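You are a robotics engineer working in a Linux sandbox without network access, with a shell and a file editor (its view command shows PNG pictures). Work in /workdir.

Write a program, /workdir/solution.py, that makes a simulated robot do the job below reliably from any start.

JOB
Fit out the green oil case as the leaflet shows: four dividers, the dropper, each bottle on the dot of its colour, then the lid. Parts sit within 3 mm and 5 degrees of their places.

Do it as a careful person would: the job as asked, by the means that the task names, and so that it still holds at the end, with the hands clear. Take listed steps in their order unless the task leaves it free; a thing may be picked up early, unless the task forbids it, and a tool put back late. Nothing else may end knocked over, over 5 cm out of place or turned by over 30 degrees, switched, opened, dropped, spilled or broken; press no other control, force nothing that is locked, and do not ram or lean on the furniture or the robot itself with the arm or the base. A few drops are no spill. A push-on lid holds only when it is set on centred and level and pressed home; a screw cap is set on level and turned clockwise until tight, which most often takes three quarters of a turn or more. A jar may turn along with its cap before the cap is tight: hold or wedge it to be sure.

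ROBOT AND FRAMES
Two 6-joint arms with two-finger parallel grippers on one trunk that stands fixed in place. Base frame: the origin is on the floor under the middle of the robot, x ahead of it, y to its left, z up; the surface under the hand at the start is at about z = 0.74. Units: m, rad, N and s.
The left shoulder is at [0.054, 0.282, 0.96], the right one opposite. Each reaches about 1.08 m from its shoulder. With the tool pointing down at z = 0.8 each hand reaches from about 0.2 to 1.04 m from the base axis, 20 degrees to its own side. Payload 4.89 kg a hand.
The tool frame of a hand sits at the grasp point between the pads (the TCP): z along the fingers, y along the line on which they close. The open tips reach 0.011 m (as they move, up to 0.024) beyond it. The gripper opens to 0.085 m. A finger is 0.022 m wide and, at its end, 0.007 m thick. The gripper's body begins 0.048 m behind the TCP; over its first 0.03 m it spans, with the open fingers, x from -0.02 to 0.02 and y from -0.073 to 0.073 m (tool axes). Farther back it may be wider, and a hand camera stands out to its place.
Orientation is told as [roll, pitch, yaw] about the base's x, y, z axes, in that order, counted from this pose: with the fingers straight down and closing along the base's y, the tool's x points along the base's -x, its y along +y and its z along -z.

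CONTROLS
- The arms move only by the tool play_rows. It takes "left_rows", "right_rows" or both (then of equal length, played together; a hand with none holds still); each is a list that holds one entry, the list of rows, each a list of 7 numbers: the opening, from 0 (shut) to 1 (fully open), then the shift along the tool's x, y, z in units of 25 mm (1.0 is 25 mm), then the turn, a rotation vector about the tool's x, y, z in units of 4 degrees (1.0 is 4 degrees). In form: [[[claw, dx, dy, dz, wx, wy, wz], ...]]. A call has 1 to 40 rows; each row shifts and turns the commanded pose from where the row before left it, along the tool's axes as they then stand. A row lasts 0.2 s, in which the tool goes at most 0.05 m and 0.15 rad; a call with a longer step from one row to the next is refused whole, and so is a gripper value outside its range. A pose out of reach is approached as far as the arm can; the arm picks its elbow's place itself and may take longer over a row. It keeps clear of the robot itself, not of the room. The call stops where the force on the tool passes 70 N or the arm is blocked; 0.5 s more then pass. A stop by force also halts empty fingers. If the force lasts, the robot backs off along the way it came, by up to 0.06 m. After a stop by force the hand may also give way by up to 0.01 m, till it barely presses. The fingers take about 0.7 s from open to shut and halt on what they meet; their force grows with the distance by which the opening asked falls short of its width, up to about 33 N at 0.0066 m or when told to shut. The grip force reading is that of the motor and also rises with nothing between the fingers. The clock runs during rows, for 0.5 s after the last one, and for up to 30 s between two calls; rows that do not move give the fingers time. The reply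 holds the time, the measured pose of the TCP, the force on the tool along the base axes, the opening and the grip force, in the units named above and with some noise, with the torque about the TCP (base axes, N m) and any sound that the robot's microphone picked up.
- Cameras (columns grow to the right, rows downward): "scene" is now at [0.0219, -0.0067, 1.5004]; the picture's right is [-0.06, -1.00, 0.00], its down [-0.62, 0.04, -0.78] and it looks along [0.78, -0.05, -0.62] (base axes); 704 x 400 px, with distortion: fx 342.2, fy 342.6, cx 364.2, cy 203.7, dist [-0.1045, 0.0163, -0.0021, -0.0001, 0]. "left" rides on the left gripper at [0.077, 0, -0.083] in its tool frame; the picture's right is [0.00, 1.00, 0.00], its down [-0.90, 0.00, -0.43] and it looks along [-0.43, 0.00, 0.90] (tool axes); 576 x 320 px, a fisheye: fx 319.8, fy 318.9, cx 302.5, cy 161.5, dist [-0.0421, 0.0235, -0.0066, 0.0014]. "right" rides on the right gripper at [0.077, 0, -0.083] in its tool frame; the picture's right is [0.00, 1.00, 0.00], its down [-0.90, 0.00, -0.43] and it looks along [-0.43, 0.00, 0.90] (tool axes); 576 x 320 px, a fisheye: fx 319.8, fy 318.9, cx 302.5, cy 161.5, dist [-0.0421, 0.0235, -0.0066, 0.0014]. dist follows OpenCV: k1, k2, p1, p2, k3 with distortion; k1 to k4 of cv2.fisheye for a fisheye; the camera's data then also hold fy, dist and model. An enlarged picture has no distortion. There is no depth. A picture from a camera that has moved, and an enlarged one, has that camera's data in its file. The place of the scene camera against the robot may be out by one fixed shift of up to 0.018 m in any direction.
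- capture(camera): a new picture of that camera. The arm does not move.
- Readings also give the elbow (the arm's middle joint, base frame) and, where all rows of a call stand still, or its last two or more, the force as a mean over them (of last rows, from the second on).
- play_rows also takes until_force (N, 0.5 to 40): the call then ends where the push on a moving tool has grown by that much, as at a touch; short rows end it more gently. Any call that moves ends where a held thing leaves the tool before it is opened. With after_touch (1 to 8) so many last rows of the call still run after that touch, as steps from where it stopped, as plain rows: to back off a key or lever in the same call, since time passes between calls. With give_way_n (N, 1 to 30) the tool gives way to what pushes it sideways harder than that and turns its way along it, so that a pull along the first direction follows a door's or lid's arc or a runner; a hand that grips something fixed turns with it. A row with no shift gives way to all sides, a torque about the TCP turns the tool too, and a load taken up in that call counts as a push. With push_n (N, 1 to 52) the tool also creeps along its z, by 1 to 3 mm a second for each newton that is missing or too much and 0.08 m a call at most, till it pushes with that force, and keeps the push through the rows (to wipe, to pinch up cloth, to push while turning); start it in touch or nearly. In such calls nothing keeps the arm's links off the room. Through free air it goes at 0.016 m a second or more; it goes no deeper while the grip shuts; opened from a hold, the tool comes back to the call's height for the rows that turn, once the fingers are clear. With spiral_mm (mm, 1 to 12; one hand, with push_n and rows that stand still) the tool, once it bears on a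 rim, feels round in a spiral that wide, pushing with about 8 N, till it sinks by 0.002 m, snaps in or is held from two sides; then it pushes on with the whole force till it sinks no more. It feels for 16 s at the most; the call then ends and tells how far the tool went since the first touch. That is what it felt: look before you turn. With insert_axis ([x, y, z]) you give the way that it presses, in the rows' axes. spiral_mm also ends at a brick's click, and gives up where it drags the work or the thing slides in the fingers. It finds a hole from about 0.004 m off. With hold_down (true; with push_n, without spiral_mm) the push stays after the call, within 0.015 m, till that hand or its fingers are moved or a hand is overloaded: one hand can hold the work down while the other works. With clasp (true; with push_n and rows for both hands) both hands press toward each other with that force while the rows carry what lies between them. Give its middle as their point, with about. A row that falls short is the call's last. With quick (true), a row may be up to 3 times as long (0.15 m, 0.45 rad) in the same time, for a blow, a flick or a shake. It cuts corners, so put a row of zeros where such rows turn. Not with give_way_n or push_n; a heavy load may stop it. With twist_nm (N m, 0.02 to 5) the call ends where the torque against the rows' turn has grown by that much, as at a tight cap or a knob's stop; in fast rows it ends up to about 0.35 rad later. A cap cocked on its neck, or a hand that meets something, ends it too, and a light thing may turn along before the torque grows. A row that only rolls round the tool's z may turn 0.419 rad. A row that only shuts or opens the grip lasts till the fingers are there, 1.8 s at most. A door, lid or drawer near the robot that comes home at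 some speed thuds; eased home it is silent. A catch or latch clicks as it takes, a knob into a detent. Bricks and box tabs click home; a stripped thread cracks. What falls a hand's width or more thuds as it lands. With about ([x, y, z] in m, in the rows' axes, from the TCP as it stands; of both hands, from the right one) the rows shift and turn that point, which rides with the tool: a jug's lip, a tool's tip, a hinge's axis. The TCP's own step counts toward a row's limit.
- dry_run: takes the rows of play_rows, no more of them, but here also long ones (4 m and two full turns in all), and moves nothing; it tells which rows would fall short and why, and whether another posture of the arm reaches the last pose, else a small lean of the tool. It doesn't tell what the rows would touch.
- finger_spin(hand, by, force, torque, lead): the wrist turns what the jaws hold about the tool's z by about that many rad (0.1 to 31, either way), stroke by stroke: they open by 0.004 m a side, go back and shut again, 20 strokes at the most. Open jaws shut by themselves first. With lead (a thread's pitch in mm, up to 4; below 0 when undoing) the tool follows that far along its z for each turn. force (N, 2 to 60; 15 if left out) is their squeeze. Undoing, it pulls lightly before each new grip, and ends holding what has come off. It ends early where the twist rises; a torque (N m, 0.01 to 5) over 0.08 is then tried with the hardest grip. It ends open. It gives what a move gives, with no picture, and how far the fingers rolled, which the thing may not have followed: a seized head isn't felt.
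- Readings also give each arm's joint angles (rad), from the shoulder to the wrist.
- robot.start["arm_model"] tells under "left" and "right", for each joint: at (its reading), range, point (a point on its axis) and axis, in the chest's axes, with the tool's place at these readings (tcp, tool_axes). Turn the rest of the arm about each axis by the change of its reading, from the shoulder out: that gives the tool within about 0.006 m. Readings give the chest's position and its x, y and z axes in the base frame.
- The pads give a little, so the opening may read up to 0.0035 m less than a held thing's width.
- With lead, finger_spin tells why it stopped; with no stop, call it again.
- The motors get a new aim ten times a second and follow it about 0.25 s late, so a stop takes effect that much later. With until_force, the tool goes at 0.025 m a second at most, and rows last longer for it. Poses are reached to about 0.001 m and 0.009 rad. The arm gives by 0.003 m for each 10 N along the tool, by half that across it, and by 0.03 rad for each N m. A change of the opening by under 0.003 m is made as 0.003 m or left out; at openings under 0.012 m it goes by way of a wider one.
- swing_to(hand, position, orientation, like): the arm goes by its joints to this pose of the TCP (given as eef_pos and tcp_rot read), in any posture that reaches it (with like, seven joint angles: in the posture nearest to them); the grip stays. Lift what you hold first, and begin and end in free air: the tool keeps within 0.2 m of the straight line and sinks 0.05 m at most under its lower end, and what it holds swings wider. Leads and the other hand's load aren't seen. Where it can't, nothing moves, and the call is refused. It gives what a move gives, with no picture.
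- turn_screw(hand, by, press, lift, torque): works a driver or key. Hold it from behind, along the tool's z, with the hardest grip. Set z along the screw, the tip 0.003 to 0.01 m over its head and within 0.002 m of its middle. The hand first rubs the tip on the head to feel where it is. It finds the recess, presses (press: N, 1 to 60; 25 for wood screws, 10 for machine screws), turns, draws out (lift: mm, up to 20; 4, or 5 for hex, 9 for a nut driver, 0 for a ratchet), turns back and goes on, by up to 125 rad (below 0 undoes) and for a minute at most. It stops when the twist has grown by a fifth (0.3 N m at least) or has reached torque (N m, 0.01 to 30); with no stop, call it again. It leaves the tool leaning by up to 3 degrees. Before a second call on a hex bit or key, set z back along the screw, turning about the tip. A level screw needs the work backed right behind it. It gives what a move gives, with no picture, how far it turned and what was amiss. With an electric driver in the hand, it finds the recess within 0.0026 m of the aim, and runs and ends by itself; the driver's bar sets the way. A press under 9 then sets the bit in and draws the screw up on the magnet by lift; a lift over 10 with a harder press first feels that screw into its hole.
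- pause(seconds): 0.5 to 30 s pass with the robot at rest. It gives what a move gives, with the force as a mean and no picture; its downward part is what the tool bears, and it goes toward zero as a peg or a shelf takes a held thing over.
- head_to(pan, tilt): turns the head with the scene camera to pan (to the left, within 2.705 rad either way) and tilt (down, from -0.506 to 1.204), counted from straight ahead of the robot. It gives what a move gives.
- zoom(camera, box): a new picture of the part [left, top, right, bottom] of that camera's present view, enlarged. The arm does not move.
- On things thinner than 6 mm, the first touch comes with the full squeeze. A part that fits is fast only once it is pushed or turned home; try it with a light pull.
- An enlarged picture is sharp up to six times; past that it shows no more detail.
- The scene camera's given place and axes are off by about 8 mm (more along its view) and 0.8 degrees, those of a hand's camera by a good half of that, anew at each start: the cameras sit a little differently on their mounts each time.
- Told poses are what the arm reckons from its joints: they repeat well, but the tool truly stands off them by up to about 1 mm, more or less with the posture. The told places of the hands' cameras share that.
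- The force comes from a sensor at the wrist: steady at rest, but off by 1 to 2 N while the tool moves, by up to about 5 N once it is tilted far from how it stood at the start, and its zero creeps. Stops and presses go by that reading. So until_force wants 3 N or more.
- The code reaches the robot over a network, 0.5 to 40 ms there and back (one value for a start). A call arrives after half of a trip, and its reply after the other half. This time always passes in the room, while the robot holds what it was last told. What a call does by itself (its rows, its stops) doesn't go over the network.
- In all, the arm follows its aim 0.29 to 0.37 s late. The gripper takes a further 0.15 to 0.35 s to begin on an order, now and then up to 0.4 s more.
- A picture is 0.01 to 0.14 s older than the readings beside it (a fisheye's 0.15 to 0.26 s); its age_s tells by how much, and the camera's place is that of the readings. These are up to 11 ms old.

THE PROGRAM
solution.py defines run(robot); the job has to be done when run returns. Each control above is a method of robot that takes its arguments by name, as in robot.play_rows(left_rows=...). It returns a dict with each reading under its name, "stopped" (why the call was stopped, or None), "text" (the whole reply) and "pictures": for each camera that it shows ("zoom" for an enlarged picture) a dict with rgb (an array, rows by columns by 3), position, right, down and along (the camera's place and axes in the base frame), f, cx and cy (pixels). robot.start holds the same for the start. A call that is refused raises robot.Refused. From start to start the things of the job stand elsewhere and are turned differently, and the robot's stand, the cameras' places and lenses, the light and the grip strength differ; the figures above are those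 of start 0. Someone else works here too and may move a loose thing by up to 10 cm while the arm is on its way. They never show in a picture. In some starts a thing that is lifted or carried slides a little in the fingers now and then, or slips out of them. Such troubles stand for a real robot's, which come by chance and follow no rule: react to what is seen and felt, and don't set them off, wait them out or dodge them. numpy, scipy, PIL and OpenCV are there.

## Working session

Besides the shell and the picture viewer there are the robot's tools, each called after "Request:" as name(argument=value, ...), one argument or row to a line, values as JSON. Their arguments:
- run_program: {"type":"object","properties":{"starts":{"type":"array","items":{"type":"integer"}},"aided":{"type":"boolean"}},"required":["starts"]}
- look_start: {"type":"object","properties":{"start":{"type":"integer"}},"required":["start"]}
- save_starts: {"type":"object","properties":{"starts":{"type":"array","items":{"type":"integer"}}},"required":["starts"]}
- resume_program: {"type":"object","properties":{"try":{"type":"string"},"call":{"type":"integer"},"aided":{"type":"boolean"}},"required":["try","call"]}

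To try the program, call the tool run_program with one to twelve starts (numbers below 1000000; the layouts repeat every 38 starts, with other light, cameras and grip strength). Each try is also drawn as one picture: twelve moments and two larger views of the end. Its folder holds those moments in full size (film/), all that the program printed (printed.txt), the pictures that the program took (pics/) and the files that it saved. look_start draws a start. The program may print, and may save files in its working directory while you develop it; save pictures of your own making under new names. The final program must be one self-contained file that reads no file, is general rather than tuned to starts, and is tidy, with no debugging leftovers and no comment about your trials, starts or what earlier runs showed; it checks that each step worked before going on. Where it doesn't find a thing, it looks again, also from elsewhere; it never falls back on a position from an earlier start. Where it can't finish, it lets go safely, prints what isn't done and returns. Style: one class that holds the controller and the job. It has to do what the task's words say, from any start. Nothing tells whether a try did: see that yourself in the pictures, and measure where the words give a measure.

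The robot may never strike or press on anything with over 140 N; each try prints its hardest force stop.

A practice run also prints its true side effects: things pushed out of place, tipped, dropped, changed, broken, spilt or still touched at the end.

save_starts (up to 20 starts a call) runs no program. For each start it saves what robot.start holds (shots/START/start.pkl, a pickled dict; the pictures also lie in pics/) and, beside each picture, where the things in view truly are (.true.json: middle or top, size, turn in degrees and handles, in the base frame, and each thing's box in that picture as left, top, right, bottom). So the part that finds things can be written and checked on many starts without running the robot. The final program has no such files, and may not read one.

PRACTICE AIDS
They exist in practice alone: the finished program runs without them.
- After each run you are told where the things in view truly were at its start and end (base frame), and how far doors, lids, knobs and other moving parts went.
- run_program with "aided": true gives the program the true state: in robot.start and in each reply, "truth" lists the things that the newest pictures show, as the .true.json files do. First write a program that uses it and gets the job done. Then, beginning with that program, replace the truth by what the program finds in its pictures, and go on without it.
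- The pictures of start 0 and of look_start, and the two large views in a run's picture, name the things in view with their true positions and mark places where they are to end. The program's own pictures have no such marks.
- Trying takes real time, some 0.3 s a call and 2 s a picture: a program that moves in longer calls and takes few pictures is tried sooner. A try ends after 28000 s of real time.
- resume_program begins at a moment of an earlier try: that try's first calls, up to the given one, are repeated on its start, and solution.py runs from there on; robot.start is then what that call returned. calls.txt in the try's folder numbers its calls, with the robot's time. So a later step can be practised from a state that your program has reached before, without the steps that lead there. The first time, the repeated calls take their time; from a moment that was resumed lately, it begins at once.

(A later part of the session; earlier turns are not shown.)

```bash
cd /workdir/dev/src; cat f1_see.py f2_plan.py
```

```text
    def views_of(self, hand, point, radius, yaws, slant=22.0):
        """Pictures of a spot on the table from several sides."""
        return [self.look(hand, ring(point, radius)) for yaw in yaws if self.peer(hand, point, 0.1 + 1.2 * radius, yaw, slant)]

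    def table_views(self):
        """The whole table through the scene camera, with both arms out of the way."""
        for hand in HANDS:
            if self.tool(hand)[0, 3] > 0.4:
                self.park(hand)
        tiles = [box(xs, ys, (740, 790)) for xs in ((480, 790), (780, 1130)) for ys in ((-20, 560), (-560, 20))]
        return [self.look("scene", tile * MM) for tile in tiles]

    def overviews(self, hand):
        """One half of the table through that side's hand camera."""
        spots = ((0.93, 0.2, 20), (0.95, 0.4, -20), (0.7, 0.38, -10), (0.7, 0.15, 10))
        return [view for x, y, yaw in spots
                for view in self.views_of(hand, np.array([x, -y * INWARD[hand], TABLE + 0.02]), 0.22, [yaw * INWARD[hand]], 15)]

    # ------------------------------------------------------------ finding things

    def note(self, thing, pose):
        """Records where a thing is; what sits in the case goes along with it."""
        thing.pose, thing.found = pose, True
        for part in self.parts if thing is self.case else ():
            if part.in_case is not None:
                part.pose = pose @ part.in_case

    def others(self, thing):
        """The other known things that rest on the table."""
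        return [other for other in self.things if other.found and all(other is not t for t in (thing, *self.held.values()))]

    def neighbours(self, thing, gap):
        """The things near this one that are not seated in the case."""
        return [other for other in self.others(thing) if other.in_case is None
                and norm(other.pose[:2, 3] - thing.pose[:2, 3]) < gap + thing.size + other.size]

    def measure(self, thing, guess, trust, views, reach, lit=False):
        """Fits a thing's model to the views and tells whether edges and colours bear the fit out.

        With `lit` the colours have to be those of the open table, not of the shade of the case or the hand.
        """
        blockers, filled = [GROUND], False
        for other in self.others(thing):
            rides = thing is self.case and other.in_case is not None
            pose, filled = guess @ other.in_case if rides else other.pose, filled or rides
            if norm(pose[:3, 3] - guess[:3, 3]) < 0.05 + other.size + thing.size:
                blockers.append((other.model.solids, pose, 0.7 * MM))
        fit = fit_edges(thing.model, guess, trust, views, blockers, reach)
        if filled or (thing is not self.case and self.case.found):
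            blockers.append((SHADE, fit.pose if filled else self.case.pose, 0.0))
        fit.colour = agreement(thing.model, fit.pose, views, blockers, self.likely if lit else self.likely_in_shade)
        fit.good = fit.count >= 25 and fit.support > 0.4 and fit.colour > 0.5 and fit.support * fit.colour > 0.28
        fit.merit = fit.support * fit.colour * fit.count ** 0.25
        return fit

    def track(self, thing, views):
        """Refines a thing's pose, if it is still where it was."""
        drift = belief((2, 2, 0.1), (0.05, 0.05, 1)) if thing.flat else belief((2, 2, 0.5), (1, 1, 2))
        fit = self.measure(thing, thing.pose, inv(inv(thing.info) + inv(drift)), views, 5 * MM)
        if fit.good:
            thing.info = fit.info
            self.note(thing, fit.pose)
        return fit

    def best_fit(self, thing, views, guesses=()):
        """Looks for a thing all over these views, and at some guessed poses."""
        cells = [unexplained(thing.model, view, self.others(thing)) for view in views]
        ways = [(tilt, (0,) if thing.flat else (0, 8, 8, 16), thing.freedom) for tilt in thing.tilts]
        if thing.lost and not thing.flat:
            tumbling = np.maximum(thing.freedom, np.repeat((6 * MM, 14 * DEG), 3))
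            ways += [(tilt, (0, 8, 8, 16, 39), tumbling) for tilt in ((15,) if thing is self.lid else (25, 60, 90, 130))]
        likeliest = []
        for tilt, bases, freedom in ways:
            poses = seeds(thing.model, tilt, thing.swing, bases, views, cells, self.rng, 2000)
            if len(poses):
                likeliest += zip(*climb(thing.model, poses, freedom, views, cells, self.rng))
        likeliest.sort(key=lambda pair: -pair[1])
        fits = [self.loose_fit(thing, pose, views) for pose in guesses]
        for rank, (pose, score) in enumerate(likeliest[:10]):
            if not any(fit.good for fit in fits) or (rank < 3 + len(ways) and score > 0.6 * likeliest[0][1]):
                fits.append(self.loose_fit(thing, pose, views))
        if fits and thing.size > 0.1:
            pose, middle = max(fits, key=lambda fit: fit.merit).pose, frame(thing.middle)
            fits += [self.loose_fit(thing, pose @ middle @ frame(R=turn(Z * k * np.pi / 2)) @ inv(middle), views) for k in range(4)]
        return max((fit for fit in fits if fit.good), key=lambda fit: fit.merit, default=None)

    def loose_fit(self, thing, guess, views):
        """A fit from a rough guess; it only counts where the thing can really be."""
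        reach = (5 + 50 * thing.size) * MM
        if thing.flat:
            fit = self.measure(thing, levelled(guess), belief((15, 15, 0.5), (0.2, 0.2, 5)), views, reach, True)
        else:
            lit = not self.case.found or norm((guess[:3, 3] - carry(self.case.pose, self.case.middle))[:2]) > 0.085
            fit = self.measure(thing, guess, belief((8, 8, 4), 8), views, reach, lit)
            corners = carry(fit.pose, thing.model.corners)
            on_mat = np.any([(abs(carry(inv(mat.pose), corners) - mat.middle)[:, :2] < 0.11).all(1)
                             for mat in (self.tray, self.rack) if mat.found], 0)
            fit.good &= (corners[:, 2] - 8 * MM * on_mat).min() > TABLE - 5 * MM
            fit.pose = raised(fit.pose, max(0, TABLE - corners[:, 2].min()))
        taken = [other.pose for other in self.others(thing) if not other.flat] + thing.mirages
        fit.merit *= 0.5 ** sum(norm(pose[:3, 3] - fit.pose[:3, 3]) < 0.012 for pose in taken)
        fit.good &= in_work_area(fit.pose)
        fit.good &= thing is self.leaflet or any(in_picture(view, project(view, carry(fit.pose, thing.middle))[0]) for view in views)
        return fit

    def search(self, thing, views, guesses=(), support=0.0):
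        """Finds a thing afresh in these views, or marks it as lost."""
        fit = self.best_fit(thing, views, guesses)
        thing.found = fit is not None and fit.support > support
        if thing.found:
            thing.info = fit.info
            self.note(thing, fit.pose)
        return thing.found

    def find(self, thing):
        """Looks for a thing that is not where it was: first round that place, then everywhere."""
        thing.lost += 1
        if thing.pose is not None and not any(pose is thing.pose for pose in thing.mirages[1:]):
            spot = np.r_[thing.pose[:2, 3], TABLE + 0.02]
            if self.search(thing, self.views_of(self.nearest_hand(spot), spot, 0.12 + thing.size, (-30, 30), 15), support=0.55):
                return
        views = self.table_views()
        if self.search(thing, views, support=0.6) and not thing.mirages[1:]:
            return
        if not self.search(thing, views + self.overviews("left") + self.overviews("right")):
            raise Trouble(f"the {thing.name} is nowhere to be seen")

    def nearest_hand(self, point):
        """The hand to look at a point with: one that holds something, else the nearer, favouring one that is out."""
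        return min(HANDS, key=lambda hand: norm(point - SHOULDER[hand]) - 0.08 * (self.tool(hand)[0, 3] > 0.4)
                   - (self.held[hand] is not None))

    def inspect(self, thing):
        """Measures a thing and its neighbours from close by."""
        for _ in range(3):
            if not thing.found:
                self.find(thing)
            spot, yaw = carry(thing.pose, thing.middle), self.rng.uniform(-10, 10) * min(thing.tries, 3)
            views = self.views_of(self.nearest_hand(spot), spot, 0.05 + thing.size, (yaw - 35, yaw + 35))
            if not self.search(thing, views, [thing.pose], max(0.6 - 0.02 * len(thing.mirages), 0.48)):
                thing.mirages.append(thing.pose)
                continue
            near = self.neighbours(thing, 0.03)
            fits = [self.track(other, views) for other in near]
            for other, fit in zip(near, fits):
                if other.grips and fit.count > 100 and not fit.good and not self.search(other, views, support=0.6):
                    self.find(other)
            if norm(carry(thing.pose, thing.middle) - spot) < 0.03:
                thing.mirages.clear()
                return
        raise Trouble(f"the {thing.name} could not be measured")

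    def calibrate_hand(self, hand):
        """Finds out how a hand's camera sits, from views of the case from all sides."""
        side, case = INWARD[hand], self.case
        for _ in range(3):
            if not case.found:
                self.find(case)
            middle, views = carry(case.pose, case.middle), []
            for distance, yaw, slant, aside in ((0.36, 0, 25, 0), (0.24, -60 * side, 20, 0), (0.24, 0, 25, 0.09),
                                                (0.24, 0, 25, -0.09), (0.24, 70 * side, 20, 0)):
                if self.peer(hand, middle, distance, yaw, slant, aside):
                    views.append(self.look(hand, ring(middle, 0.5 * distance)))
            poses = [climb(case.model, case.pose[None], case.freedom + 6 * MM * np.eye(6)[2], [view],
                           [unexplained(case.model, view, [])], self.rng)[0][0] for view in views]
            fits = [self.measure(case, pose, belief(8, (1, 1, 3)), [view], 8 * MM) for pose, view in zip(poses, views)]
            for _ in range(3):
                sightings = [(view, fit.marks[0], levelled(case.pose)) for view, fit in zip(views, fits) if fit.good]
                if len(sightings) < 3:
                    break
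                self.correction[hand], step = camera_error(sightings, belief((40, 40, 0.05), (0.03, 0.03, 5)))
                case.pose, case.info = nudged(levelled(case.pose), step), belief(0.5, 0.2)
                for view in views:
                    self.correct(view)
                fits = [self.measure(case, case.pose, belief(2, 0.4), [view], 4 * MM) for view in views]
            else:
                if all(fit.good and deviation(case, fit.pose, case.pose)[0] < 1.5 * MM for fit in fits):
                    return views
            self.correction[hand], case.found = np.eye(4), False
        raise Trouble(f"the {hand} camera could not be calibrated")

    def calibrate_scene(self, views):
        """Finds out how the scene camera sits: first by the case, then by all that the hands have measured."""
        for things in ([self.case], [thing for thing in self.others(None) if thing.flat]):
            sightings = []
            for thing in things:
                fit = (self.best_fit(thing, views) if len(things) == 1
                       else self.measure(thing, thing.pose, belief(6, 0.5), views, 8 * MM))
                if fit and fit.good:
                    sightings += [(view, marks, levelled(thing.pose)) for view, marks in zip(views, fit.marks) if marks]
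            if sightings:
                self.correction["scene"], _ = camera_error(sightings, belief(0.01, 0.01))
            for view in views:
                self.correct(view)

    def tie_scene(self, view):
        """Shifts the scene camera so that it shows the case just where a hand's camera has seen it."""
        fit = self.measure(self.case, self.case.pose, belief((3, 3, 0.1), 0.1), [view], 4 * MM)
        if fit.good:
            self.correction["scene"] = frame(self.case.pose[:3, 3] - fit.pose[:3, 3]) @ self.correction["scene"]
            self.correct(view)

    def survey(self):
        """Calibrates the cameras and finds every thing on the table."""
        for hand in HANDS:
            self.park(hand)
        self.state = self.robot.head_to(pan=0, tilt=0.7)
        self.lens["scene"] = self.robot.capture(camera="scene")["pictures"]["scene"]
        views = [self.look("scene", box((650, 1100), (-300, 300), (740, 800)) * MM)]
        for thing in (self.leaflet, self.case):
            if not self.search(thing, views):
                self.search(thing, self.table_views())
        left, right = (self.calibrate_hand(hand)[:1] + self.overviews(hand) for hand in HANDS)
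        views = left + right
        for thing, side in ((self.leaflet, views), (self.lid, left), (self.tray, right)):
            if not self.search(thing, side, [thing.pose] * thing.found):
                self.search(thing, views)
        scene = self.table_views()
        self.calibrate_scene(scene)
        filled = self.best_fit(new_thing("rack", rack_parts(True), 4, (30, 30, 0, 0, 0, 12), swing=45), left + scene)
        for thing, slot in zip([self.rack] + self.dividers, [np.eye(4)] + SLOTS) if filled else ():
            thing.pose, thing.info, thing.found = filled.pose @ slot, belief(1, 0.5), True
        for thing in sorted(self.bottles, key=lambda bottle: "white" in bottle.name):
            self.search(thing, views + scene)
        self.search(self.dropper, views + scene, [self.tray.pose @ saddle for saddle in SADDLES if self.tray.found])
        return True

    # ------------------------------------------------------------ planning

    def surroundings(self, *without):
        """The relief of everything but these things, widened for each grade of clearance."""
        heights = self.relief(*without)
        return [widened(heights, side * MM) for side, *_ in CLEARANCES]

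    def options(self, hand, thing, pose, grips, around, gap=1.0, stay=False):
        """For each grip on a thing at a pose: the cost, tool pose and opening of the best way to do it.

        `gap` scales the spare opening; letting go needs less of it than taking hold.
        With `stay` the hand would rather not turn from how it stands.
        """
        tools = pose @ thing.symmetry @ np.array([g.tool for g in grips])[:, None]
        q = joints(hand, tools)
        untried = reachable(q) & reachable(joints(hand, raised(tools, HOVER)))
        untried[untried] = self.wrist_room(around[0], skeleton(hand, q[untried])[1]) > 0.01
        widths = np.array([g.width for g in grips])
        cost, opening = np.full(untried.shape, np.inf), np.zeros(untried.shape)
        own = relief([stand_in(thing, pose)]) if untried.any() else None
        for heights, (_, under, spare, price) in zip(around, CLEARANCES):
            for width in np.unique(widths[untried.any(1)]):
                wide = max(width + max(gap * spare, 5) * MM, 13 * MM)
                todo = untried & (widths == width)[:, None]
                room = headroom([heights, own], tools[todo], gripper_points(round(wide / MM)))
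                todo[todo] = (room[0] > under * MM) & (room[1] > 0)
                cost[todo], opening[todo], untried[todo] = price, wide, False
        strain = (0.25 * angle(tools[..., :3, 2], -Z) / DEG + 4 * abs(q[..., 5]) + 100 * np.maximum(abs(q[..., 5]) - 2.6, 0)
                  + 15 * abs(q[..., 0]) + 60 * np.maximum(0.6 - q[..., 2], 0) + 100 * np.maximum(abs(q[..., 3:5]).max(-1) - 0.95, 0))
        cost += np.nan_to_num(strain) + stay * 100 * (angle(tools[..., :3, 1], self.tool(hand)[:3, 1]) > 7 * DEG)
        return [SimpleNamespace(hand=hand, cost=cost[k, s], tool=tools[k, s], opening=opening[k, s], grip=grips[k])
                for k, s in enumerate(cost.argmin(1))]

    def best_move(self, thing, pose, goal, around, takes=None):
        """The cheapest way to take a thing at one pose and leave it at another with one grip."""
        best = SimpleNamespace(cost=np.inf)
        for hand in HANDS:
            ways = takes[hand] if takes else self.options(hand, thing, pose, thing.grips, around)
            ways = [way for way in ways if way.cost < np.inf]
            for take, leave in zip(ways, self.options(hand, thing, goal, [way.grip for way in ways], around, 0.5) if ways else ()):
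                cost = take.cost + leave.cost + take.grip.cost
                if cost < best.cost:
                    best = SimpleNamespace(cost=cost, take=take, goal=goal)
        return best

    def way_down(self, hand, pose, around, stay=False):
        """The way to leave the held thing at a pose, with the grip that the hand has on it."""
        thing = self.held[hand]
        hold = SimpleNamespace(tool=inv(thing.in_hand), width=thing.gripped)
        return self.options(hand, thing, pose, [hold], around, 0.5, stay)[0]

    def free_spot(self, wish, radius, *without):
        """The place nearest to a wished one where the table is bare all round."""
        bare = (self.relief(*without) == 0).astype(np.uint8)
        room = cv2.distanceTransform(bare, cv2.DIST_L2, 5)[::6, ::6].ravel() * CELL
        spots = CORNER + np.mgrid[:EXTENT[0]:6, :EXTENT[1]:6].reshape(2, -1).T * CELL
        cost = norm(spots - wish, axis=1) + 8 * np.maximum(radius - room, 0)
        cost[(spots[:, 0] < 0.58) | (abs(spots[:, 1]) > 0.45) | (room < 0.6 * radius)] = np.inf
        return np.r_[spots[cost.argmin()], TABLE]

    def resting_poses(self, thing):
        """Ways to lay a thing down at a free place in front, where either end is easy to reach."""
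        turns = [turn(Z * yaw) for yaw in np.arange(12) * 30 * DEG]
        if thing is self.dropper:
            turns = [R @ turn(X * 94 * DEG) for R in turns]
        elif thing.model.round:
            turns = [R @ turn(X * 90 * DEG) for R in turns] + [np.eye(3)]
        wishes = np.array([(0.64, 0.24), (0.64, -0.24)]) + self.rng.normal(0, 0.02, 2)
        spots = [self.free_spot(wish, thing.size + 0.06, thing) for wish in wishes]
        return [laid(thing, spot, R) for spot in spots for R in turns]

    def plan(self, thing, *without):
        """The next move that brings a part toward its seat: straight there, or by way of a free place."""
        around, seat = self.surroundings(thing, *without), self.case.pose @ thing.seat
        takes = {hand: self.options(hand, thing, thing.pose, thing.grips, around) for hand in HANDS}
        best = self.best_move(thing, thing.pose, seat, around, takes)
        best.goal = None
        for pose in self.resting_poses(thing) if best.cost > 200 else ():
            move = self.best_move(thing, thing.pose, pose, around, takes)
            if move.cost + 100 < best.cost:
                move.cost += 60 + self.best_move(thing, pose, seat, around).cost
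                best = min(best, move, key=lambda m: m.cost)
        for hand in HANDS if thing.kind == "divider" and thing.pose[2, 2] < 0.95 else ():
            for way in self.options(hand, thing, thing.pose, fallen_divider_grips(thing.pose), around, 1.3):
                best = min(best, SimpleNamespace(cost=way.cost + way.grip.cost + 50, take=way, goal=None), key=lambda m: m.cost)
        return best

    def plan_aside(self, thing):
        """The cheapest move that takes a thing to a free place."""
        around = self.surroundings(thing)
        takes = {hand: self.options(hand, thing, thing.pose, thing.grips, around) for hand in HANDS}
        return min((self.best_move(thing, thing.pose, pose, around, takes) for pose in self.resting_poses(thing)),
                   key=lambda move: move.cost)

    def obstacle(self, thing, cost):
        """A loose neighbour that should make way for a part, or None if that would not help."""
        near = [other for other in self.neighbours(thing, 0.06) if other.seat is not None]
        move = self.plan(thing, *near) if near else None
        if move is None or not move.cost + 150 < cost:
            return None
        room = headroom([widened(relief([other]), 6 * MM) for other in near], move.take.tool[None],
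                        gripper_points(round(move.take.opening / MM)))[:, 0]
        return next((near[k] for k in np.argsort(room) if room[k] < 2 * MM and self.plan_aside(near[k]).cost < min(cost, 400)), None)

    def plan_drag(self, thing):
        """The hand, the pose in which its shut fingers bear on a thing, and the step to drag it by."""
        heights, body, tips = self.relief(thing), carry(thing.pose, thing.model.points[:400]), gripper_points(0)
        ways = drum((0, 0.04), sides=16)
        sunk = min(headroom([heights], np.eye(4)[None], body)[0, 0], 0) - MM
        free = np.min([headroom([heights], frame(ways * share), body)[0] for share in (0.3, 0.6, 1)], 0) > sunk
        roomy = headroom([widened(heights, 0.02)], frame(ways), body)[0] > sunk
        front = unit((0.62, 0.8 * thing.pose[1, 3], 0) - thing.pose[:3, 3] * (1, 1, 0))
        merit = 2 * free + roomy + unit(ways) @ (0.5 * front + self.rng.normal(0, 0.15, 3))
        way, near, own = ways[merit.argmax()], widened(heights, 3 * MM), relief([thing])
        for lean, hand, spin in product(range(0, 61, 10), HANDS, (0, 90, 45, -45)):
            ahead = np.arctan2(*(thing.pose[:3, 3] - SHOULDER[hand])[1::-1])
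            R = turn(Z * ahead) @ turn(-Y * lean * DEG) @ turn(Z * spin * DEG) @ DOWN
            tool = frame(carry(thing.pose, thing.middle) - R[:, 2] * (fingertip(0) - 5 * MM * np.sin(lean * DEG)), R)
            tool = raised(tool, -headroom([own], tool[None], tips)[0, 0])
            poses = np.array([tool, frame(way) @ tool, raised(tool, 0.04)])
            if reachable(joints(hand, poses)).all() and headroom([near], poses, tips).min() > 0.5 * MM:
                return hand, tool, way
        raise Trouble(f"there is no way to take the {thing.name}")
```

```bash
cd /workdir/dev/src; cat f3_act.py g_run.py; cat ../devwrap.py ../build.sh ../lg.sh
```

```text
    # ------------------------------------------------------------ taking and leaving

    def lower(self, hand, goal, beyond=0.0, force=7):
        """Lets the tool down to a pose and `beyond`, or until it touches; tells how far short of the pose it is."""
        self.slide(hand, raised(goal, -beyond), 0.02, until_force=force)
        return self.tool(hand)[2, 3] - goal[2, 3]

    def align_above(self, hand, goal, height):
        self.lower(hand, raised(goal, height))
        self.align(hand, raised(goal, self.tool(hand)[2, 3] - goal[2, 3]))

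    def rise(self, hand, height=HOVER):
        self.slide(hand, raised(self.aim[hand], height), 0.02)

    def hold(self, hand, thing):
        thing.in_hand, thing.gripped, thing.in_case = inv(self.tool(hand)) @ thing.pose, self.width(hand), None
        thing.hung = self.tool(hand)[2, :3]
        self.held[hand] = thing

    def release(self, hand, opening):
        self.held[hand].info = belief((2, 2, 1), 2)
        self.held[hand] = None
        self.set_fingers(hand, opening)

    def take(self, thing, way):
        """Picks a thing up, after a last look from right above it."""
        hand, hold = way.hand, inv(thing.pose) @ way.tool
        self.opening[hand] = way.opening
        self.travel(hand, raised(way.tool, HOVER))
        views = [self.look(hand, ring(carry(thing.pose, thing.middle), thing.size + 0.02))]
        if not self.track(thing, views).good:
            self.search(thing, views)
            raise Trouble(f"the {thing.name} is not where it was")
        goal = thing.pose @ hold
        self.slide(hand, raised(goal, HOVER), rest=0)
        self.align_above(hand, goal, 0.015)
        if self.lower(hand, goal, way.grip.grope) < 2.5 * MM:
            self.set_fingers(hand, 0)
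            width = self.width(hand)
            if width > 1.5 * MM and (way.grip.grope or abs(width - way.grip.width) < 3 * MM):
                self.hold(hand, thing)
                if way.grip.grope and width < 6 * MM:
                    thing.in_hand = righted(thing.in_hand)
                return self.rise(hand)
            self.set_fingers(hand, way.opening)
        self.rise(hand)
        raise Trouble(f"the fingers did not get hold of the {thing.name}")

    def measure_held(self, hand, views):
        """Finds out how the held thing really sits in the fingers, as far as the views show it."""
        thing, tool = self.held[hand], self.tool(hand)
        play = inv(belief((0.9, 0.7, 0.9), (1.5, 3, 3), tool))
        for down in (Z, tool[:3, :3] @ thing.hung):
            play[:3, :3] += np.outer(down, down) * (1.8 * MM) ** 2
        lever = np.eye(6)
        lever[:3, 3:] = np.cross(thing.pose[:3, 3] - carry(tool, 0.012 * Z), np.eye(3))
        fit = self.measure(thing, thing.pose, inv(lever @ play @ lever.T), views, 6 * MM)
        if not fit.good or fit.support < 0.65:
            cells = [unexplained(thing.model, view, []) for view in views]
            poses, _ = climb(thing.model, thing.pose[None], np.repeat((6 * MM, 15 * DEG), 3), views, cells, self.rng)
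            fits = [self.measure(thing, pose, belief(4, 6), views, 6 * MM) for pose in poses[:3]]
            fit = max([fit] + [other for other in fits if other.support > 0.65], key=lambda fit: fit.merit)
        if fit.good:
            thing.in_hand = inv(tool) @ fit.pose
            self.note(thing, fit.pose)

    def hand_over(self, giver):
        """Passes a divider that is held by its edges to the other hand, which takes it by its faces."""
        thing, taker = self.held[giver], OTHER[giver]
        slant, back = turn(X * INWARD[taker] * 45 * DEG), frame(-0.07 * Z)
        choices = []
        for yaw, first, second in product((0, -20, 20), thing.symmetry, thing.symmetry):
            pose, hold = frame((0.62, 0, 0.92), turn(Z * yaw * DEG) @ slant) @ first, second @ thing.grips[0].tool
            q = np.array([joints(giver, pose @ inv(thing.in_hand)), joints(taker, pose @ hold)])
            if reachable(q).all():
                choices.append((abs(q[:, 3:]).sum() + abs(yaw) / 20, pose, hold))
        if not choices:
            raise Trouble(f"the {thing.name} cannot be passed to the other hand")
        _, pose, hold = min(choices, key=lambda choice: choice[0])
        self.travel(giver, pose @ inv(thing.in_hand))
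        self.measure_held(giver, self.look_at([thing], giver, "scene"))
        self.opening[taker] = 0.02
        try:
            self.travel(taker, thing.pose @ hold @ back)
            self.measure_held(giver, self.look_at([thing], taker, "scene"))
            self.slide(taker, thing.pose @ hold @ back, rest=0)
            self.slide(taker, thing.pose @ hold, 0.02, until_force=7)
            self.set_fingers(taker, 0)
            if self.held[giver] is not thing or not 1.5 * MM < self.width(taker) < 5 * MM:
                raise Trouble(f"the other hand did not get hold of the {thing.name}")
            self.release(giver, 0.045)
            self.hold(taker, thing)
        finally:
            empty = giver if self.held[taker] is thing else taker
            self.set_fingers(empty, 0.045 if empty == giver else 0.02)
            self.slide(empty, self.aim[empty] @ back)
            self.park(empty)
        return taker

    def hover(self, hand):
        """Brings the held part over its seat, by what the cameras show there."""
        thing, way = self.held[hand], None
        for _ in range(5):
            way, before = self.way_down(hand, self.case.pose @ thing.seat, self.surroundings(thing), way is not None), way
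            if way.cost == np.inf:
                raise Trouble(f"there is no room to set the {thing.name} down in this grip")
            above = raised(way.tool, HOVER)
            if before is not None and self.is_at(hand, above, 7):
                self.slide(hand, above)
                return way
            self.travel(hand, above)
            own, scene = self.look_at([thing, self.case], hand, "scene")
            if thing is not self.lid and self.track(self.case, [own]).good:
                self.tie_scene(scene)
            elif not self.track(self.case, [scene]).good:
                self.inspect(self.case)
                way = None
                continue
            self.measure_held(hand, [own, scene])
        raise Trouble(f"the {thing.name} could not be brought over its place")

    def seat(self, hand, scatter):
        """Lets the held part down into its seat until it bears there, and draws the hand away."""
        thing = self.held[hand]
        way = self.hover(hand)
        target = nudged(way.tool, self.rng.normal(0, scatter, 6) * (MM, MM, 0, 0, 0, 0.7 * DEG))
        self.align_above(hand, target, 0.045)
        short = self.lower(hand, target, 7 * MM)
        if thing is self.lid and short < 12 * MM:
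            short = self.lower(hand, target, 15 * MM, 30)
        if abs(short) > 4.5 * MM:
            self.rise(hand, HOVER - short)
            raise Trouble(f"the {thing.name} came to a stop {short / MM:.0f} mm above its seat")
        self.note(thing, way.tool @ thing.in_hand)
        self.release(hand, way.opening)
        self.rise(hand)

    def leave(self, hand, way):
        """Lets the held thing down onto the table and draws the hand away."""
        self.travel(hand, raised(way.tool, HOVER))
        short = self.lower(hand, way.tool, 0.015)
        if short > 0.012:
            self.rise(hand, HOVER - short)
            raise Trouble(f"something is in the way of the {self.held[hand].name}")
        self.release(hand, way.opening)
        self.rise(hand)

    def put_down(self, hand):
        """Gets rid of what the hand holds at a free place: in a resting pose if the grip allows, else as it hangs."""
        thing = self.held[hand]
        around, poses = self.surroundings(thing), self.resting_poses(thing)
        way = min((self.way_down(hand, pose, around) for pose in poses), key=lambda way: way.cost)
        if way.cost == np.inf:
            spot = self.free_spot((0.64, -0.24 * INWARD[hand]), thing.size + 0.06, thing)
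            tool = frame(R=turn(X * INWARD[hand] * 30 * DEG * (thing.kind == "divider")) @ DOWN)
            way.tool = laid(thing, spot, (tool @ thing.in_hand)[:3, :3]) @ inv(thing.in_hand)
            way.opening, thing.lost = thing.gripped + 0.02, thing.lost + 1
        self.leave(hand, way)

    def drag(self, thing):
        """Presses shut fingers on a thing that cannot be gripped where it lies, and slides it toward free room."""
        hand, tool, way = self.plan_drag(thing)
        self.opening[hand] = 0
        self.travel(hand, raised(tool, 0.04))
        self.lower(hand, tool, 6 * MM)
        self.slide(hand, raised(self.aim[hand], -2 * MM))
        self.slide(hand, frame(way) @ self.aim[hand], 0.01, until_force=20)
        self.rise(hand)
        self.note(thing, frame(way) @ thing.pose)
        thing.lost += 1

    def shift(self, thing, move):
        """Carries out a planned move; tells which hand ended it. A grip that fails is less liked from then on."""
        hand = move.take.hand
        move.take.grip.cost += 30
        self.take(thing, move.take)
        if thing.kind == "divider" and thing.gripped > 6 * MM:
            hand = self.hand_over(hand)
        if move.goal is not None:
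            way = self.way_down(hand, move.goal, self.surroundings(thing))
            if way.cost == np.inf:
                raise Trouble(f"there is no room to set the {thing.name} down in this grip")
            self.leave(hand, way)
        for attempt in range(3) if move.goal is None else ():
            try:
                self.seat(hand, 0.5 * attempt)
                break
            except Trouble:
                if self.held[hand] is None or attempt == 2:
                    raise
        move.take.grip.cost -= 30
        return hand

    # ------------------------------------------------------------ the job

    def check(self, part, views):
        """Tells, and notes, whether the views show a part in its seat."""
        seat = self.case.pose @ part.seat
        fit = self.measure(part, seat, belief(3, 2) if part is self.lid else belief((2, 2, 0.3), 0.7), views, 5 * MM)
        shift, tilt = deviation(part, fit.pose, seat)
        seated = fit.good and shift < (2.3 if part.tries < 4 and part.in_case is None else 2.9) * MM and tilt < 3.5 * DEG
        part.in_case = inv(self.case.pose) @ fit.pose if seated else None
        if fit.good:
            part.pose, part.info = fit.pose, fit.info
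        return seated

    def audit(self, parts, hand):
        """Looks at the case from two sides and checks that these parts are in their seats."""
        for _ in range(2):
            views = self.views_of(hand, carry(self.case.pose, self.case.middle) + 0.02 * Z, 0.11, (-35, 35))
            if self.track(self.case, views).good or parts[0] is self.lid:
                return all([self.check(part, views) for part in parts])
            self.inspect(self.case)
        raise Trouble("the case could not be measured")

    def bring_case(self):
        """Lifts the case to the front of the table if both hands cannot work in it where it stands."""
        case = self.case
        if not case.found:
            self.find(case)
        if max(norm((carry(case.pose, case.middle) - SHOULDER[hand])[:2]) for hand in HANDS) < 0.79:
            return True
        self.inspect(case)
        # Set askew, it does not show its dividers edge-on to the scene camera.
        skew = (np.arctan2(case.pose[1, 0], case.pose[0, 0]) / DEG + 45) % 90 - 45
        askew = turn(Z * np.sign(skew) * max(20 - abs(skew), 0) * DEG) @ levelled(case.pose)[:3, :3]
        goal = laid(case, self.free_spot((0.63, 0), 0.14, case), askew)
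        move = self.best_move(case, case.pose, goal, self.surroundings(case))
        if move.cost == np.inf:
            raise Trouble("the case cannot be taken up")
        self.shift(case, move)
        self.inspect(case)
        return True

    def install(self, part):
        """Makes one move that brings a part nearer to its seat."""
        self.inspect(part)
        move = self.plan(part)
        obstacle = self.obstacle(part, move.cost) if move.cost > 350 else None
        if obstacle is not None:
            self.inspect(obstacle)
            part, move = obstacle, self.plan_aside(obstacle)
        if move.cost == np.inf:
            return self.drag(part)
        hand = self.shift(part, move)
        if move.goal is None:
            views = [] if part is self.lid else self.look_at([self.case], hand, "scene")
            if not (views and self.track(self.case, views).good and self.check(part, views)):
                self.audit([part], hand)

    def next_part(self):
        """The part whose turn it is; within a step, a stubborn one lets the others go first."""
        for step in self.steps:
            waiting = [part for part in step if part.in_case is None]
            if waiting:
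                return min(waiting, key=lambda part: part.tries // 4)
        return None

    def attempt(self, action, *arguments):
        """Runs an action, with empty hands before and after; tells what it returned, or None after a trouble."""
        try:
            self.empty_hands()
            return action(*arguments)
        except Trouble as trouble:
            self.trouble = trouble
            return None

    def empty_hands(self):
        for hand in HANDS:
            if self.held[hand] is not None:
                self.put_down(hand)

    def close_case(self):
        """Puts the lid on, once all that goes under it is seen to be in place."""
        if not self.lid.found:
            self.find(self.lid)
        if norm(self.lid.pose[:2, 3] - self.case.pose[:2, 3]) > 0.15:
            if not self.audit([self.dropper] + self.bottles, "left"):
                return
            self.tie_scene(*self.look_at([self.case], "scene"))
        self.install(self.lid)

    def fit_out(self):
        if not any(self.attempt(self.survey) for _ in range(3)):
            return
        for thing in self.parts:
            if not thing.found:
                self.attempt(self.find, thing)
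        any(self.attempt(self.bring_case) for _ in range(5))
        while (part := self.next_part()) is not None and part.tries < 14:
            part.tries += 1
            if part is self.lid:
                self.attempt(self.close_case)
            else:
                self.attempt(self.install, part)

    def work(self):
        """Does the job, clears the hands, and prints what is left undone."""
        try:
            self.fit_out()
        finally:
            for hand in HANDS * 2:
                if self.held[hand] is not None or self.tool(hand)[0, 3] > 0.4:
                    self.attempt(self.park, hand)
            undone = [part.name for part in self.parts if part.in_case is None]
            print(f"Not in place: {', '.join(undone)}. Last trouble: {self.trouble}." if undone else "The case is fitted out and closed.")


def run(robot):
    CaseFitter(robot).work()


import pickle,time,traceback,functools
NAMES=dict(lavender='purple',eucalyptus='blue',tea='teal',peppermint='green',lemon='yellow',mandarin='orange',clove='red',geranium='pink',frankincense='white')
def tname(n):
    if 'bottle' in n: return NAMES[n.split()[0]]+' bottle'
    return {'oil case':'case','oil case lid':'lid','glass dropper':'dropper'}.get(n,n)
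LOG=open('log.txt','w')
def say(*a): print(*a,file=LOG,flush=True)
def r1(v,k=1): return '('+' '.join('%.*f'%(k,x) for x in np.ravel(v))+')'
class Spy:
    def __init__(s,robot): s.r=robot; s.start=robot.start; s.Refused=robot.Refused; s.truth=[]; s.n=0; s.t=0
    def __getattr__(s,k):
        f=getattr(s.r,k)
        def g(**kw):
            out=f(**kw); s.n+=1; s.t=out.get('t',s.t)
            if k=='zoom':
                new=[dict(t,name=tname(t['name'])) for t in out.get('truth',[])]
                s.truth=new+[t for t in s.truth if t['name'] not in [x['name'] for x in new]]
            if out.get('stopped') and 'until_force' not in kw: say('   STOP',out['stopped'])
            m=[l for l in out.get('text','').split('\n') if 'sound' in l.lower() or 'heard' in l.lower()]
            if m: say('   SOUND',s.n,m[0][:100])
            return out
        return g
class Dev(CaseFitter):
    def __init__(s,robot):
        s.saved=[]; s.events=[]; s.depth=0; super().__init__(Spy(robot))
    def next_part(s): return None if s.robot.n>LIMIT else super().next_part()
    def err(s,thing,pose):
        c=carry(pose,{'case':(0.012,0,0.024),'lid':(0,0,0.0325)}.get(thing.name,(0,0,0)))
        tr=[t for t in s.robot.truth if t['name']==thing.name]
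        if not tr: return 'at'+r1(c,3)
        t=min(tr,key=lambda t:norm(c-t['centre'])); e=(c-t['centre'])/MM
        tilt=angle(pose[:3,2],Z)/DEG; tilt=abs(90-tilt) if thing.name=='dropper' else tilt
        y='' if thing.model.round else ' dyaw %.1f'%((np.arctan2(pose[1,0],pose[0,0])/DEG-t['yaw']+90)%180-90)
        return 'at%s err%s%s tilt %.1f/%d%s'%(r1(c,3),r1(e),' !!' if norm(e)>3 else '',tilt,t['tilt'],y)
    def view_of(s,camera,picture):
        v=super().view_of(camera,picture); v.id=s.robot.n
        s.saved.append(dict(id=v.id,camera=camera,png=cv2.imencode('.png',picture['rgb'])[1],white=(picture['rgb'].reshape(-1,3).sum(0)/v.image.reshape(-1,3).sum(0,dtype=float)),f=v.f,centre=v.centre,told=v.told,carrier=v.carrier,
            tools={h:s.tool(h) for h in HANDS},widths={h:s.width(h) for h in HANDS},held={h:None if t is None else (s.index(t),t.pose) for h,t in s.held.items()},truth=list(s.robot.truth)))
        return v
    def index(s,t): return ([x is t for x in s.things]+[True]).index(True)
    def measure(s,thing,guess,trust,views,reach,*lit):
        f=super().measure(thing,guess,trust,views,reach,*lit)
        s.events.append(dict(thing=s.index(thing),name=thing.name,guess=guess,trust=trust,reach=reach,lit=lit,views=[(v.id,v.pose) for v in views],pose=f.pose,support=f.support,colour=f.colour,count=f.count,good=f.good,
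            world=[t.pose if t.found else None for t in s.things],held=[s.index(t) for t in s.held.values() if t is not None],by=traceback.extract_stack(limit=3)[-2].name,err=s.err(thing,f.pose)))
        f.id=len(s.events)-1; return f
    def fs(s,thing,f): return '%s: none'%thing.name if f is None else '%s #%d %s s%.2f c%.2f n%d %s'%(thing.name,f.id,'ok' if f.good else 'BAD',f.support,f.colour,f.count,s.err(thing,f.pose))
    def track(s,thing,views):
        f=super().track(thing,views)
        if f.count>=25: say('   track',s.fs(thing,f))
        return f
    def best_fit(s,thing,views,*a):
        f=super().best_fit(thing,views,*a); say('   search',s.fs(thing,f)); return f
    def measure_held(s,hand,views):
        t=s.held[hand]; b=t.in_hand; n=len(s.events)
        try: super().measure_held(hand,views)
        finally:
            k=max(range(n,len(s.events)),key=lambda k:s.events[k]['support']*s.events[k]['colour']); e=s.events[k]
            say('   held #%d'%k,'s%.2f c%.2f n%d'%(e['support'],e['colour'],e['count']),'slip',r1((t.in_hand-b)[:3,3]/MM),r1(rotvec(t.in_hand@inv(b))/DEG),s.err(t,t.pose))
    def check(s,p,views):
        ok=super().check(p,views); e=s.events[-1]; d=deviation(p,e['pose'],s.case.pose@p.seat)
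        say('   check #%d'%(len(s.events)-1),p.name,'SEATED' if ok else 'NOT SEATED','s%.2f c%.2f n%d'%(e['support'],e['colour'],e['count']),'off',r1(((inv(s.case.pose)@e['pose'])-p.seat)[:3,3]/MM),'%.1fdeg'%(d[1]/DEG),s.err(p,e['pose']))
        return ok
    def lower(s,hand,goal,*a):
        r=super().lower(hand,goal,*a)
        if s.state['stopped']: say('   touch %.1f'%(r/MM),r1(s.state[hand+'_force']))
        return r
    def align(s,hand,goal):
        a=s.tool(hand); n=s.robot.n; super().align(hand,goal); b=s.tool(hand)
        say('   align',r1((a-goal)[:3,3]/MM),r1(rotvec(a@inv(goal))/DEG),'x%d'%(s.robot.n-n),r1((b-goal)[:3,3]/MM),r1(rotvec(b@inv(goal))/DEG))
    def shift(s,thing,move):
        say('   move cost %.0f'%move.cost,'seat' if move.goal is None else 'to'+r1(move.goal[:3,3],3)+' tilt %.0f'%(angle(move.goal[:3,2],Z)/DEG)); return super().shift(thing,move)
    def take(s,thing,way):
        say('   way',way.hand,'cost %.0f+%.0f'%(way.cost,way.grip.cost),'open %.0f'%(way.opening/MM),'lean %.0f'%(np.arctan2(-way.grip.tool[0,2],-way.grip.tool[2,2])/DEG),'w %.0f'%(way.grip.width/MM),'q',r1(joints(way.hand,way.tool)/DEG,0))
        return super().take(thing,way)
def traced(name):
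    base=getattr(Dev,name)
    def f(s,*a,**k):
        say('%s[%d t%.0f cpu%.0f] %s %s'%(' '*s.depth,s.robot.n,s.robot.t,time.process_time(),name,' '.join(getattr(x,'name',x if isinstance(x,str) else '') for x in a)))
        s.depth+=1
        try: return base(s,*a,**k)
        except Trouble as e:
            if not hasattr(e,'said'): e.said=1; say('   TROUBLE',s.robot.n,e)
            raise
        finally: s.depth-=1
    setattr(Dev,name,f)
for n in 'survey calibrate_hand calibrate_scene bring_case install inspect find plan take leave seat audit obstacle drag hand_over put_down'.split():
    if hasattr(Dev,n): traced(n)
RESUME=None
LIMIT=1000
def run(robot):
    if RESUME:
        import base64; world,corr=pickle.loads(base64.b64decode(RESUME))
        robot.start['pictures']={c:robot.capture(camera=c)['pictures'][c] for c in('scene','left','right')}
        robot.start.update({k:v for k,v in robot.pause(seconds=0.5).items() if k!='pictures'})
    s=Dev(robot)
    if RESUME:
        s.correction={k:np.array(v) for k,v in corr.items()}; s.survey=lambda:True
        for t,p in zip(s.things,world):
            t.found=p is not None; t.pose=p and np.array(p); t.info=belief(1,0.5)
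        for p in s.parts:
            if p.found and deviation(p,p.pose,s.case.pose@p.seat)[0]<4*MM: p.in_case=inv(s.case.pose)@p.pose
    try: s.work()
    except Exception: say(traceback.format_exc()); print(traceback.format_exc()[-120:])
    say('END',s.robot.n,s.robot.t,[p.name for p in s.parts if p.in_case is None])
    T=s.robot.truth; c=[t for t in T if t['name']=='case']
    if c:
        C=frame(np.array(c[0]['centre']),turn(Z*c[0]['yaw']*DEG))@frame((-0.012,0,-0.024)); out=[]
        for p in s.parts:
            want=carry(p.seat,(0,0,0.0325*(p is s.lid))); d=min([carry(inv(C),t['centre'])-want for t in T if t['name']==p.name],key=norm,default=np.ones(3))/MM
            out.append('%s%.1f'%(p.name[:2],norm(d))+(r1(d) if norm(d)>2 else ''))
        say('TRUE',' '.join(out))
    pickle.dump((s.saved,s.events,s.correction),open('log.pkl','wb'))
#!/bin/bash
cd /workdir/dev; if [ "$1" = final ]; then cat src/[a-g]*.py > ../solution.py; else cat src/[a-f]*.py devwrap.py > ../solution.py; fi; cd ..; python3 -c "import solution" ; python3 -m pyflakes solution.py 2>/dev/null | head; rm -rf log.txt __pycache__; wc -l solution.py
#!/bin/bash
# brief view of run logs: only troubles and oddities
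for r in "$@"; do for d in /workdir/runs/*$r; do echo "== $(basename $d)"; grep -nE 'TROUBLE|NOT SEATED|STOP|SOUND|Error|^END|^TRUE|obstacle|hand_over|put_down|drag| find |move cost.* to\(.*tilt 9|!!' $d/log.txt | grep -vE 'search.*!!|track.*!!' | cut -c1-${W:-170} | head -${N:-30}; done; done
```

```bash
cd /workdir; grep -nE 'install|TROUBLE|drag|obstacle|move cost|way |find|END|TRUE|leave|search dropper' runs/017_start49/log.txt | cut -c1-190 | sed -n 1,140p
```

```text
21:   search dropper #143 ok s0.73 c0.99 n427 at(1.107 -0.233 0.749) err(-1.3 0.1 1.3) tilt 0.7/163
30:   move cost 40 to(0.599 0.018 0.740) tilt 0
32:   way left cost 5+55 open 25 lean -0 w 7 q (-7 54 62 0 0 -46)
35: [59 t131 cpu47] leave left 
41:[67 t150 cpu49] install pale divider
49:   move cost 41 seat
51:   way left cost 33+30 open 13 lean -0 w 3 q (10 41 89 -0 0 -80)
61:[92 t193 cpu52] install pale divider
69:   move cost 87 seat
71:   way left cost 78+30 open 13 lean -0 w 3 q (10 44 83 -0 0 -80)
81:[115 t233 cpu55] install dark divider
88:   move cost 89 seat
90:   way left cost 78+30 open 13 lean -0 w 3 q (9 47 77 0 -0 -80)
100:[138 t272 cpu58] install dark divider
106: [142 t279 cpu60] obstacle dark divider 
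113:   move cost 5 to(0.588 0.270 0.740) tilt 0
115:   way left cost 4+30 open 40 lean -0 w 22 q (10 66 34 -0 -0 -9)
118: [154 t302 cpu62] leave left 
120:[158 t313 cpu62] install dark divider
125:   move cost 19 seat
127:   way left cost 8+30 open 21 lean -0 w 3 q (9 50 70 -0 0 -81)
137:[183 t357 cpu65] install dropper
139:   search dropper #250 ok s0.71 c0.99 n343 at(1.107 -0.233 0.748) err(-0.5 0.3 -0.0) tilt 0.8/163
142: [188 t371 cpu66] obstacle dropper 
144: [188 t371 cpu66] drag dropper
145:[193 t384 cpu66] install dropper
147:   search dropper #253 ok s0.73 c0.98 n250 at(1.103 -0.237 0.748) err(-0.8 -0.0 -0.0) tilt 1.1/153
149:   search dropper #262 ok s0.72 c0.98 n344 at(1.104 -0.236 0.748) err(0.4 1.0 -0.1) tilt 2.2/153
152: [201 t400 cpu71] obstacle dropper 
154: [201 t400 cpu71] drag dropper
155:[206 t414 cpu71] install dropper
157:   search dropper #273 ok s0.72 c0.97 n286 at(1.097 -0.240 0.748) err(0.2 0.6 -0.1) tilt 1.1/97
160:   search dropper #284 ok s0.72 c0.98 n314 at(1.097 -0.240 0.748) err(0.1 0.8 -0.1) tilt 1.7/97
164: [214 t432 cpu76] obstacle dropper 
166: [214 t432 cpu76] drag dropper
167:[219 t446 cpu76] install dropper
169:   search dropper #297 ok s0.70 c0.98 n319 at(1.088 -0.244 0.748) err(-0.7 0.7 -0.0) tilt 1.1/27
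172:   search dropper #305 ok s0.71 c0.98 n342 at(1.089 -0.244 0.748) err(-0.2 0.8 -0.1) tilt 2.0/27
176: [227 t463 cpu81] obstacle dropper 
178: [227 t463 cpu81] drag dropper
180:[232 t476 cpu82] install dropper
182:   search dropper #324 ok s0.70 c1.00 n243 at(1.086 -0.246 0.748) err(0.4 0.1 -0.0) tilt 0.4/9
185:   search dropper #333 ok s0.74 c0.99 n347 at(1.086 -0.246 0.748) err(0.0 0.1 -0.0) tilt 1.0/9
189: [240 t490 cpu86] obstacle dropper 
191: [240 t490 cpu87] drag dropper
193:[245 t504 cpu87] install dropper
195:   search dropper #339 ok s0.72 c0.98 n274 at(1.084 -0.247 0.748) err(-0.0 0.1 -0.1) tilt 1.4/9
198:   search dropper #349 ok s0.73 c0.99 n346 at(1.084 -0.247 0.748) err(-0.0 0.3 -0.1) tilt 1.9/9
202: [253 t518 cpu92] obstacle dropper 
204: [253 t518 cpu92] drag dropper
206:[258 t531 cpu92] install dropper
208:   search dropper #361 ok s0.70 c0.99 n278 at(1.081 -0.249 0.748) err(-0.7 0.3 0.2) tilt 0.9/27
211:   search dropper #376 ok s0.74 c0.99 n315 at(1.082 -0.248 0.748) err(-0.3 1.1 -0.1) tilt 1.4/27
215: [266 t546 cpu97] obstacle dropper 
217: [266 t546 cpu97] drag dropper
219:[271 t559 cpu97] install dropper
221:   search dropper #385 ok s0.71 c0.98 n267 at(1.077 -0.250 0.748) err(-0.7 0.6 -0.0) tilt 0.3/63
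224:   search dropper #398 ok s0.70 c0.99 n348 at(1.077 -0.250 0.748) err(-0.9 0.6 -0.1) tilt 0.9/63
228: [279 t573 cpu102] obstacle dropper 
230: [279 t573 cpu102] drag dropper
231:[284 t587 cpu102] install dropper
233:   search dropper #408 ok s0.67 c1.00 n270 at(1.067 -0.255 0.748) err(1.0 0.9 -0.0) tilt 0.2/153
237: [288 t594 cpu105] obstacle dropper 
239: [288 t594 cpu105] drag dropper
241:[293 t608 cpu105] install dropper
243:   search dropper #416 ok s0.70 c0.99 n320 at(1.065 -0.256 0.748) err(0.9 0.7 -0.1) tilt 1.3/171
246:   search dropper #428 ok s0.70 c0.99 n333 at(1.065 -0.256 0.748) err(1.1 0.6 -0.1) tilt 2.1/171
250: [301 t623 cpu110] obstacle dropper 
252: [301 t623 cpu110] drag dropper
254:[306 t636 cpu110] install dropper
256:   search dropper #439 ok s0.74 c1.00 n280 at(1.065 -0.256 0.748) err(-0.0 0.9 -0.0) tilt 0.4/171
259:   search dropper #448 ok s0.71 c0.99 n325 at(1.065 -0.256 0.748) err(-0.0 0.6 -0.1) tilt 2.0/171
263: [314 t650 cpu115] obstacle dropper 
265: [314 t650 cpu115] drag dropper
267:[319 t663 cpu115] install dropper
269:   search dropper #461 ok s0.73 c1.00 n300 at(1.065 -0.256 0.748) err(-0.2 0.7 -0.0) tilt 0.6/171
272:   search dropper #475 ok s0.71 c0.99 n311 at(1.064 -0.257 0.748) err(-0.8 0.4 -0.0) tilt 0.7/171
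276: [327 t678 cpu120] obstacle dropper 
278: [327 t678 cpu120] drag dropper
280:[332 t691 cpu121] install dropper
282:   search dropper #484 ok s0.71 c0.99 n324 at(1.064 -0.257 0.748) err(0.2 0.8 -0.1) tilt 1.3/173
285:   search dropper #494 ok s0.71 c0.99 n309 at(1.064 -0.257 0.748) err(-0.1 0.7 0.3) tilt 1.2/173
289: [340 t706 cpu125] obstacle dropper 
291: [340 t706 cpu126] drag dropper
293:[345 t718 cpu126] install dropper
295:   search dropper #506 ok s0.73 c1.00 n242 at(1.064 -0.257 0.748) err(-0.4 0.8 -0.0) tilt 0.5/171
298:   search dropper #516 ok s0.73 c0.99 n312 at(1.064 -0.257 0.748) err(-0.5 0.8 -0.1) tilt 1.7/171
302: [353 t733 cpu131] obstacle dropper 
304: [353 t733 cpu131] drag dropper
306:END 359 750.8 ['dropper', 'teal bottle', 'blue bottle', 'purple bottle', 'orange bottle', 'yellow bottle', 'green bottle', 'white bottle', 'pink bottle', 'red bottle', 'lid']
307:TRUE pa0.9 pa0.2 da0.7 da0.8 dr479.3(435.8 195.9 -38.0) te383.5(377.2 69.1 1.0) bl177.3(164.7 -65.4 -6.0) pu505.1(467.0 191.0 -24.0) or175.9(105.8 138.5 -24.0) ye283.1(189.4 209.1 -24.0)
```

```bash
cd /workdir; ls runs/017_start49 runs/017_start49/film | head -50; cat dev/truths.py; sed -n 137,160p runs/017_start49/log.txt | cut -c1-200
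```

```text
runs/017_start49:
calls.txt
film
film.png
log.pkl
log.txt
pics
printed.txt
solution.py

runs/017_start49/film:
00_0s.png
01_21s.png
02_53s.png
03_111s.png
04_142s.png
05_182s.png
06_246s.png
07_309s.png
08_388s.png
09_481s.png
10_636s.png
11_751s.png
import json,glob,sys
def truth(s):
    th={}
    for c in ['scene','left','right']:
        for t in json.load(open(f'/workdir/shots/{s}/pics/000_{c}.true.json'))['things']:
            th[(t['name'],tuple(t['centre']))]=t
    return list(th.values())
if __name__=='__main__':
  for s in map(int,sys.argv[1:]):
    print('---',s)
    for t in sorted(truth(s),key=lambda t:t['name'][::-1]):
        print(f"  {t['name']:22s}",t['centre'],t['size'],t['yaw'],t['tilt'],t['foot_top_z'], {k:v for k,v in t.items() if k not in('name','centre','size','yaw','tilt','foot_top_z','box')})
[183 t357 cpu65] install dropper
 [183 t357 cpu65] inspect dropper
   search dropper #250 ok s0.71 c0.99 n343 at(1.107 -0.233 0.748) err(-0.5 0.3 -0.0) tilt 0.8/163
   track purple bottle #251 ok s0.83 c0.94 n527 at(1.046 -0.178 0.752) err(-0.3 0.0 0.3) tilt 90.0/90
 [188 t371 cpu66] plan dropper
 [188 t371 cpu66] obstacle dropper 
  [188 t371 cpu66] plan dropper purple bottle
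 [188 t371 cpu66] drag dropper
[193 t384 cpu66] install dropper
 [193 t384 cpu66] inspect dropper
   search dropper #253 ok s0.73 c0.98 n250 at(1.103 -0.237 0.748) err(-0.8 -0.0 -0.0) tilt 1.1/153
   track purple bottle #261 ok s0.83 c0.96 n507 at(1.046 -0.178 0.752) err(-0.4 -0.1 0.1) tilt 90.0/90
   search dropper #262 ok s0.72 c0.98 n344 at(1.104 -0.236 0.748) err(0.4 1.0 -0.1) tilt 2.2/153
   track purple bottle #271 ok s0.83 c0.95 n530 at(1.046 -0.178 0.752) err(-0.2 0.3 -0.0) tilt 90.0/90
 [201 t400 cpu71] plan dropper
 [201 t400 cpu71] obstacle dropper 
  [201 t400 cpu71] plan dropper purple bottle
 [201 t400 cpu71] drag dropper
[206 t414 cpu71] install dropper
 [206 t414 cpu71] inspect dropper
   search dropper #273 ok s0.72 c0.97 n286 at(1.097 -0.240 0.748) err(0.2 0.6 -0.1) tilt 1.1/97
   track tray #281 ok s0.83 c1.00 n92 at(0.866 -0.148 0.739)
   track purple bottle #282 ok s0.82 c0.94 n528 at(1.046 -0.178 0.752) err(-0.3 0.0 -0.1) tilt 89.9/90
   search dropper #284 ok s0.72 c0.98 n314 at(1.097 -0.240 0.748) err(0.1 0.8 -0.1) tilt 1.7/97
```

Request:
look_start(
  start=49,
)

```text
t: 0.0
left_eef_pos: [0.5727, 0.36, 1.0357]
left_tcp_rot: [0.0, 0.0, 0.002]
left_force: [0.0, 0.0, 0.0]
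left_wrist_torque: [0.0, 0.0, 0.0]
left_width: 0.0853
left_grasp_force: 0.1
left_joint angles: [-0.147, 0.051, 0.0, 1.796, 1.847, 1.571, -0.145]
left_elbow: [0.082, 0.4161, 1.3841]
right_eef_pos: [0.6348, -0.2835, 1.0598]
right_tcp_rot: [0.0, 0.0, 0.0]
right_force: [0.0, 0.0, 0.0]
right_wrist_torque: [0.0, 0.0, 0.0]
right_width: 0.0853
right_grasp_force: 0.2
right_joint angles: [0.005, 0.215, 0.0, 1.545, 1.759, 1.571, 0.003]
right_elbow: [0.15, -0.4131, 1.375]
chest position: [-0.0002, 0.0, 0.96]
chest axes: [[1.0, 0.0, 0.0], [0.0, 1.0, 0.0], [0.0, 0.0, 1.0]]
head pan, tilt: [0.031, 0.726]
pictures: runs/018_start49/pics/000_scene.png, runs/018_start49/pics/000_right.png, runs/018_start49/pics/000_left.png
```

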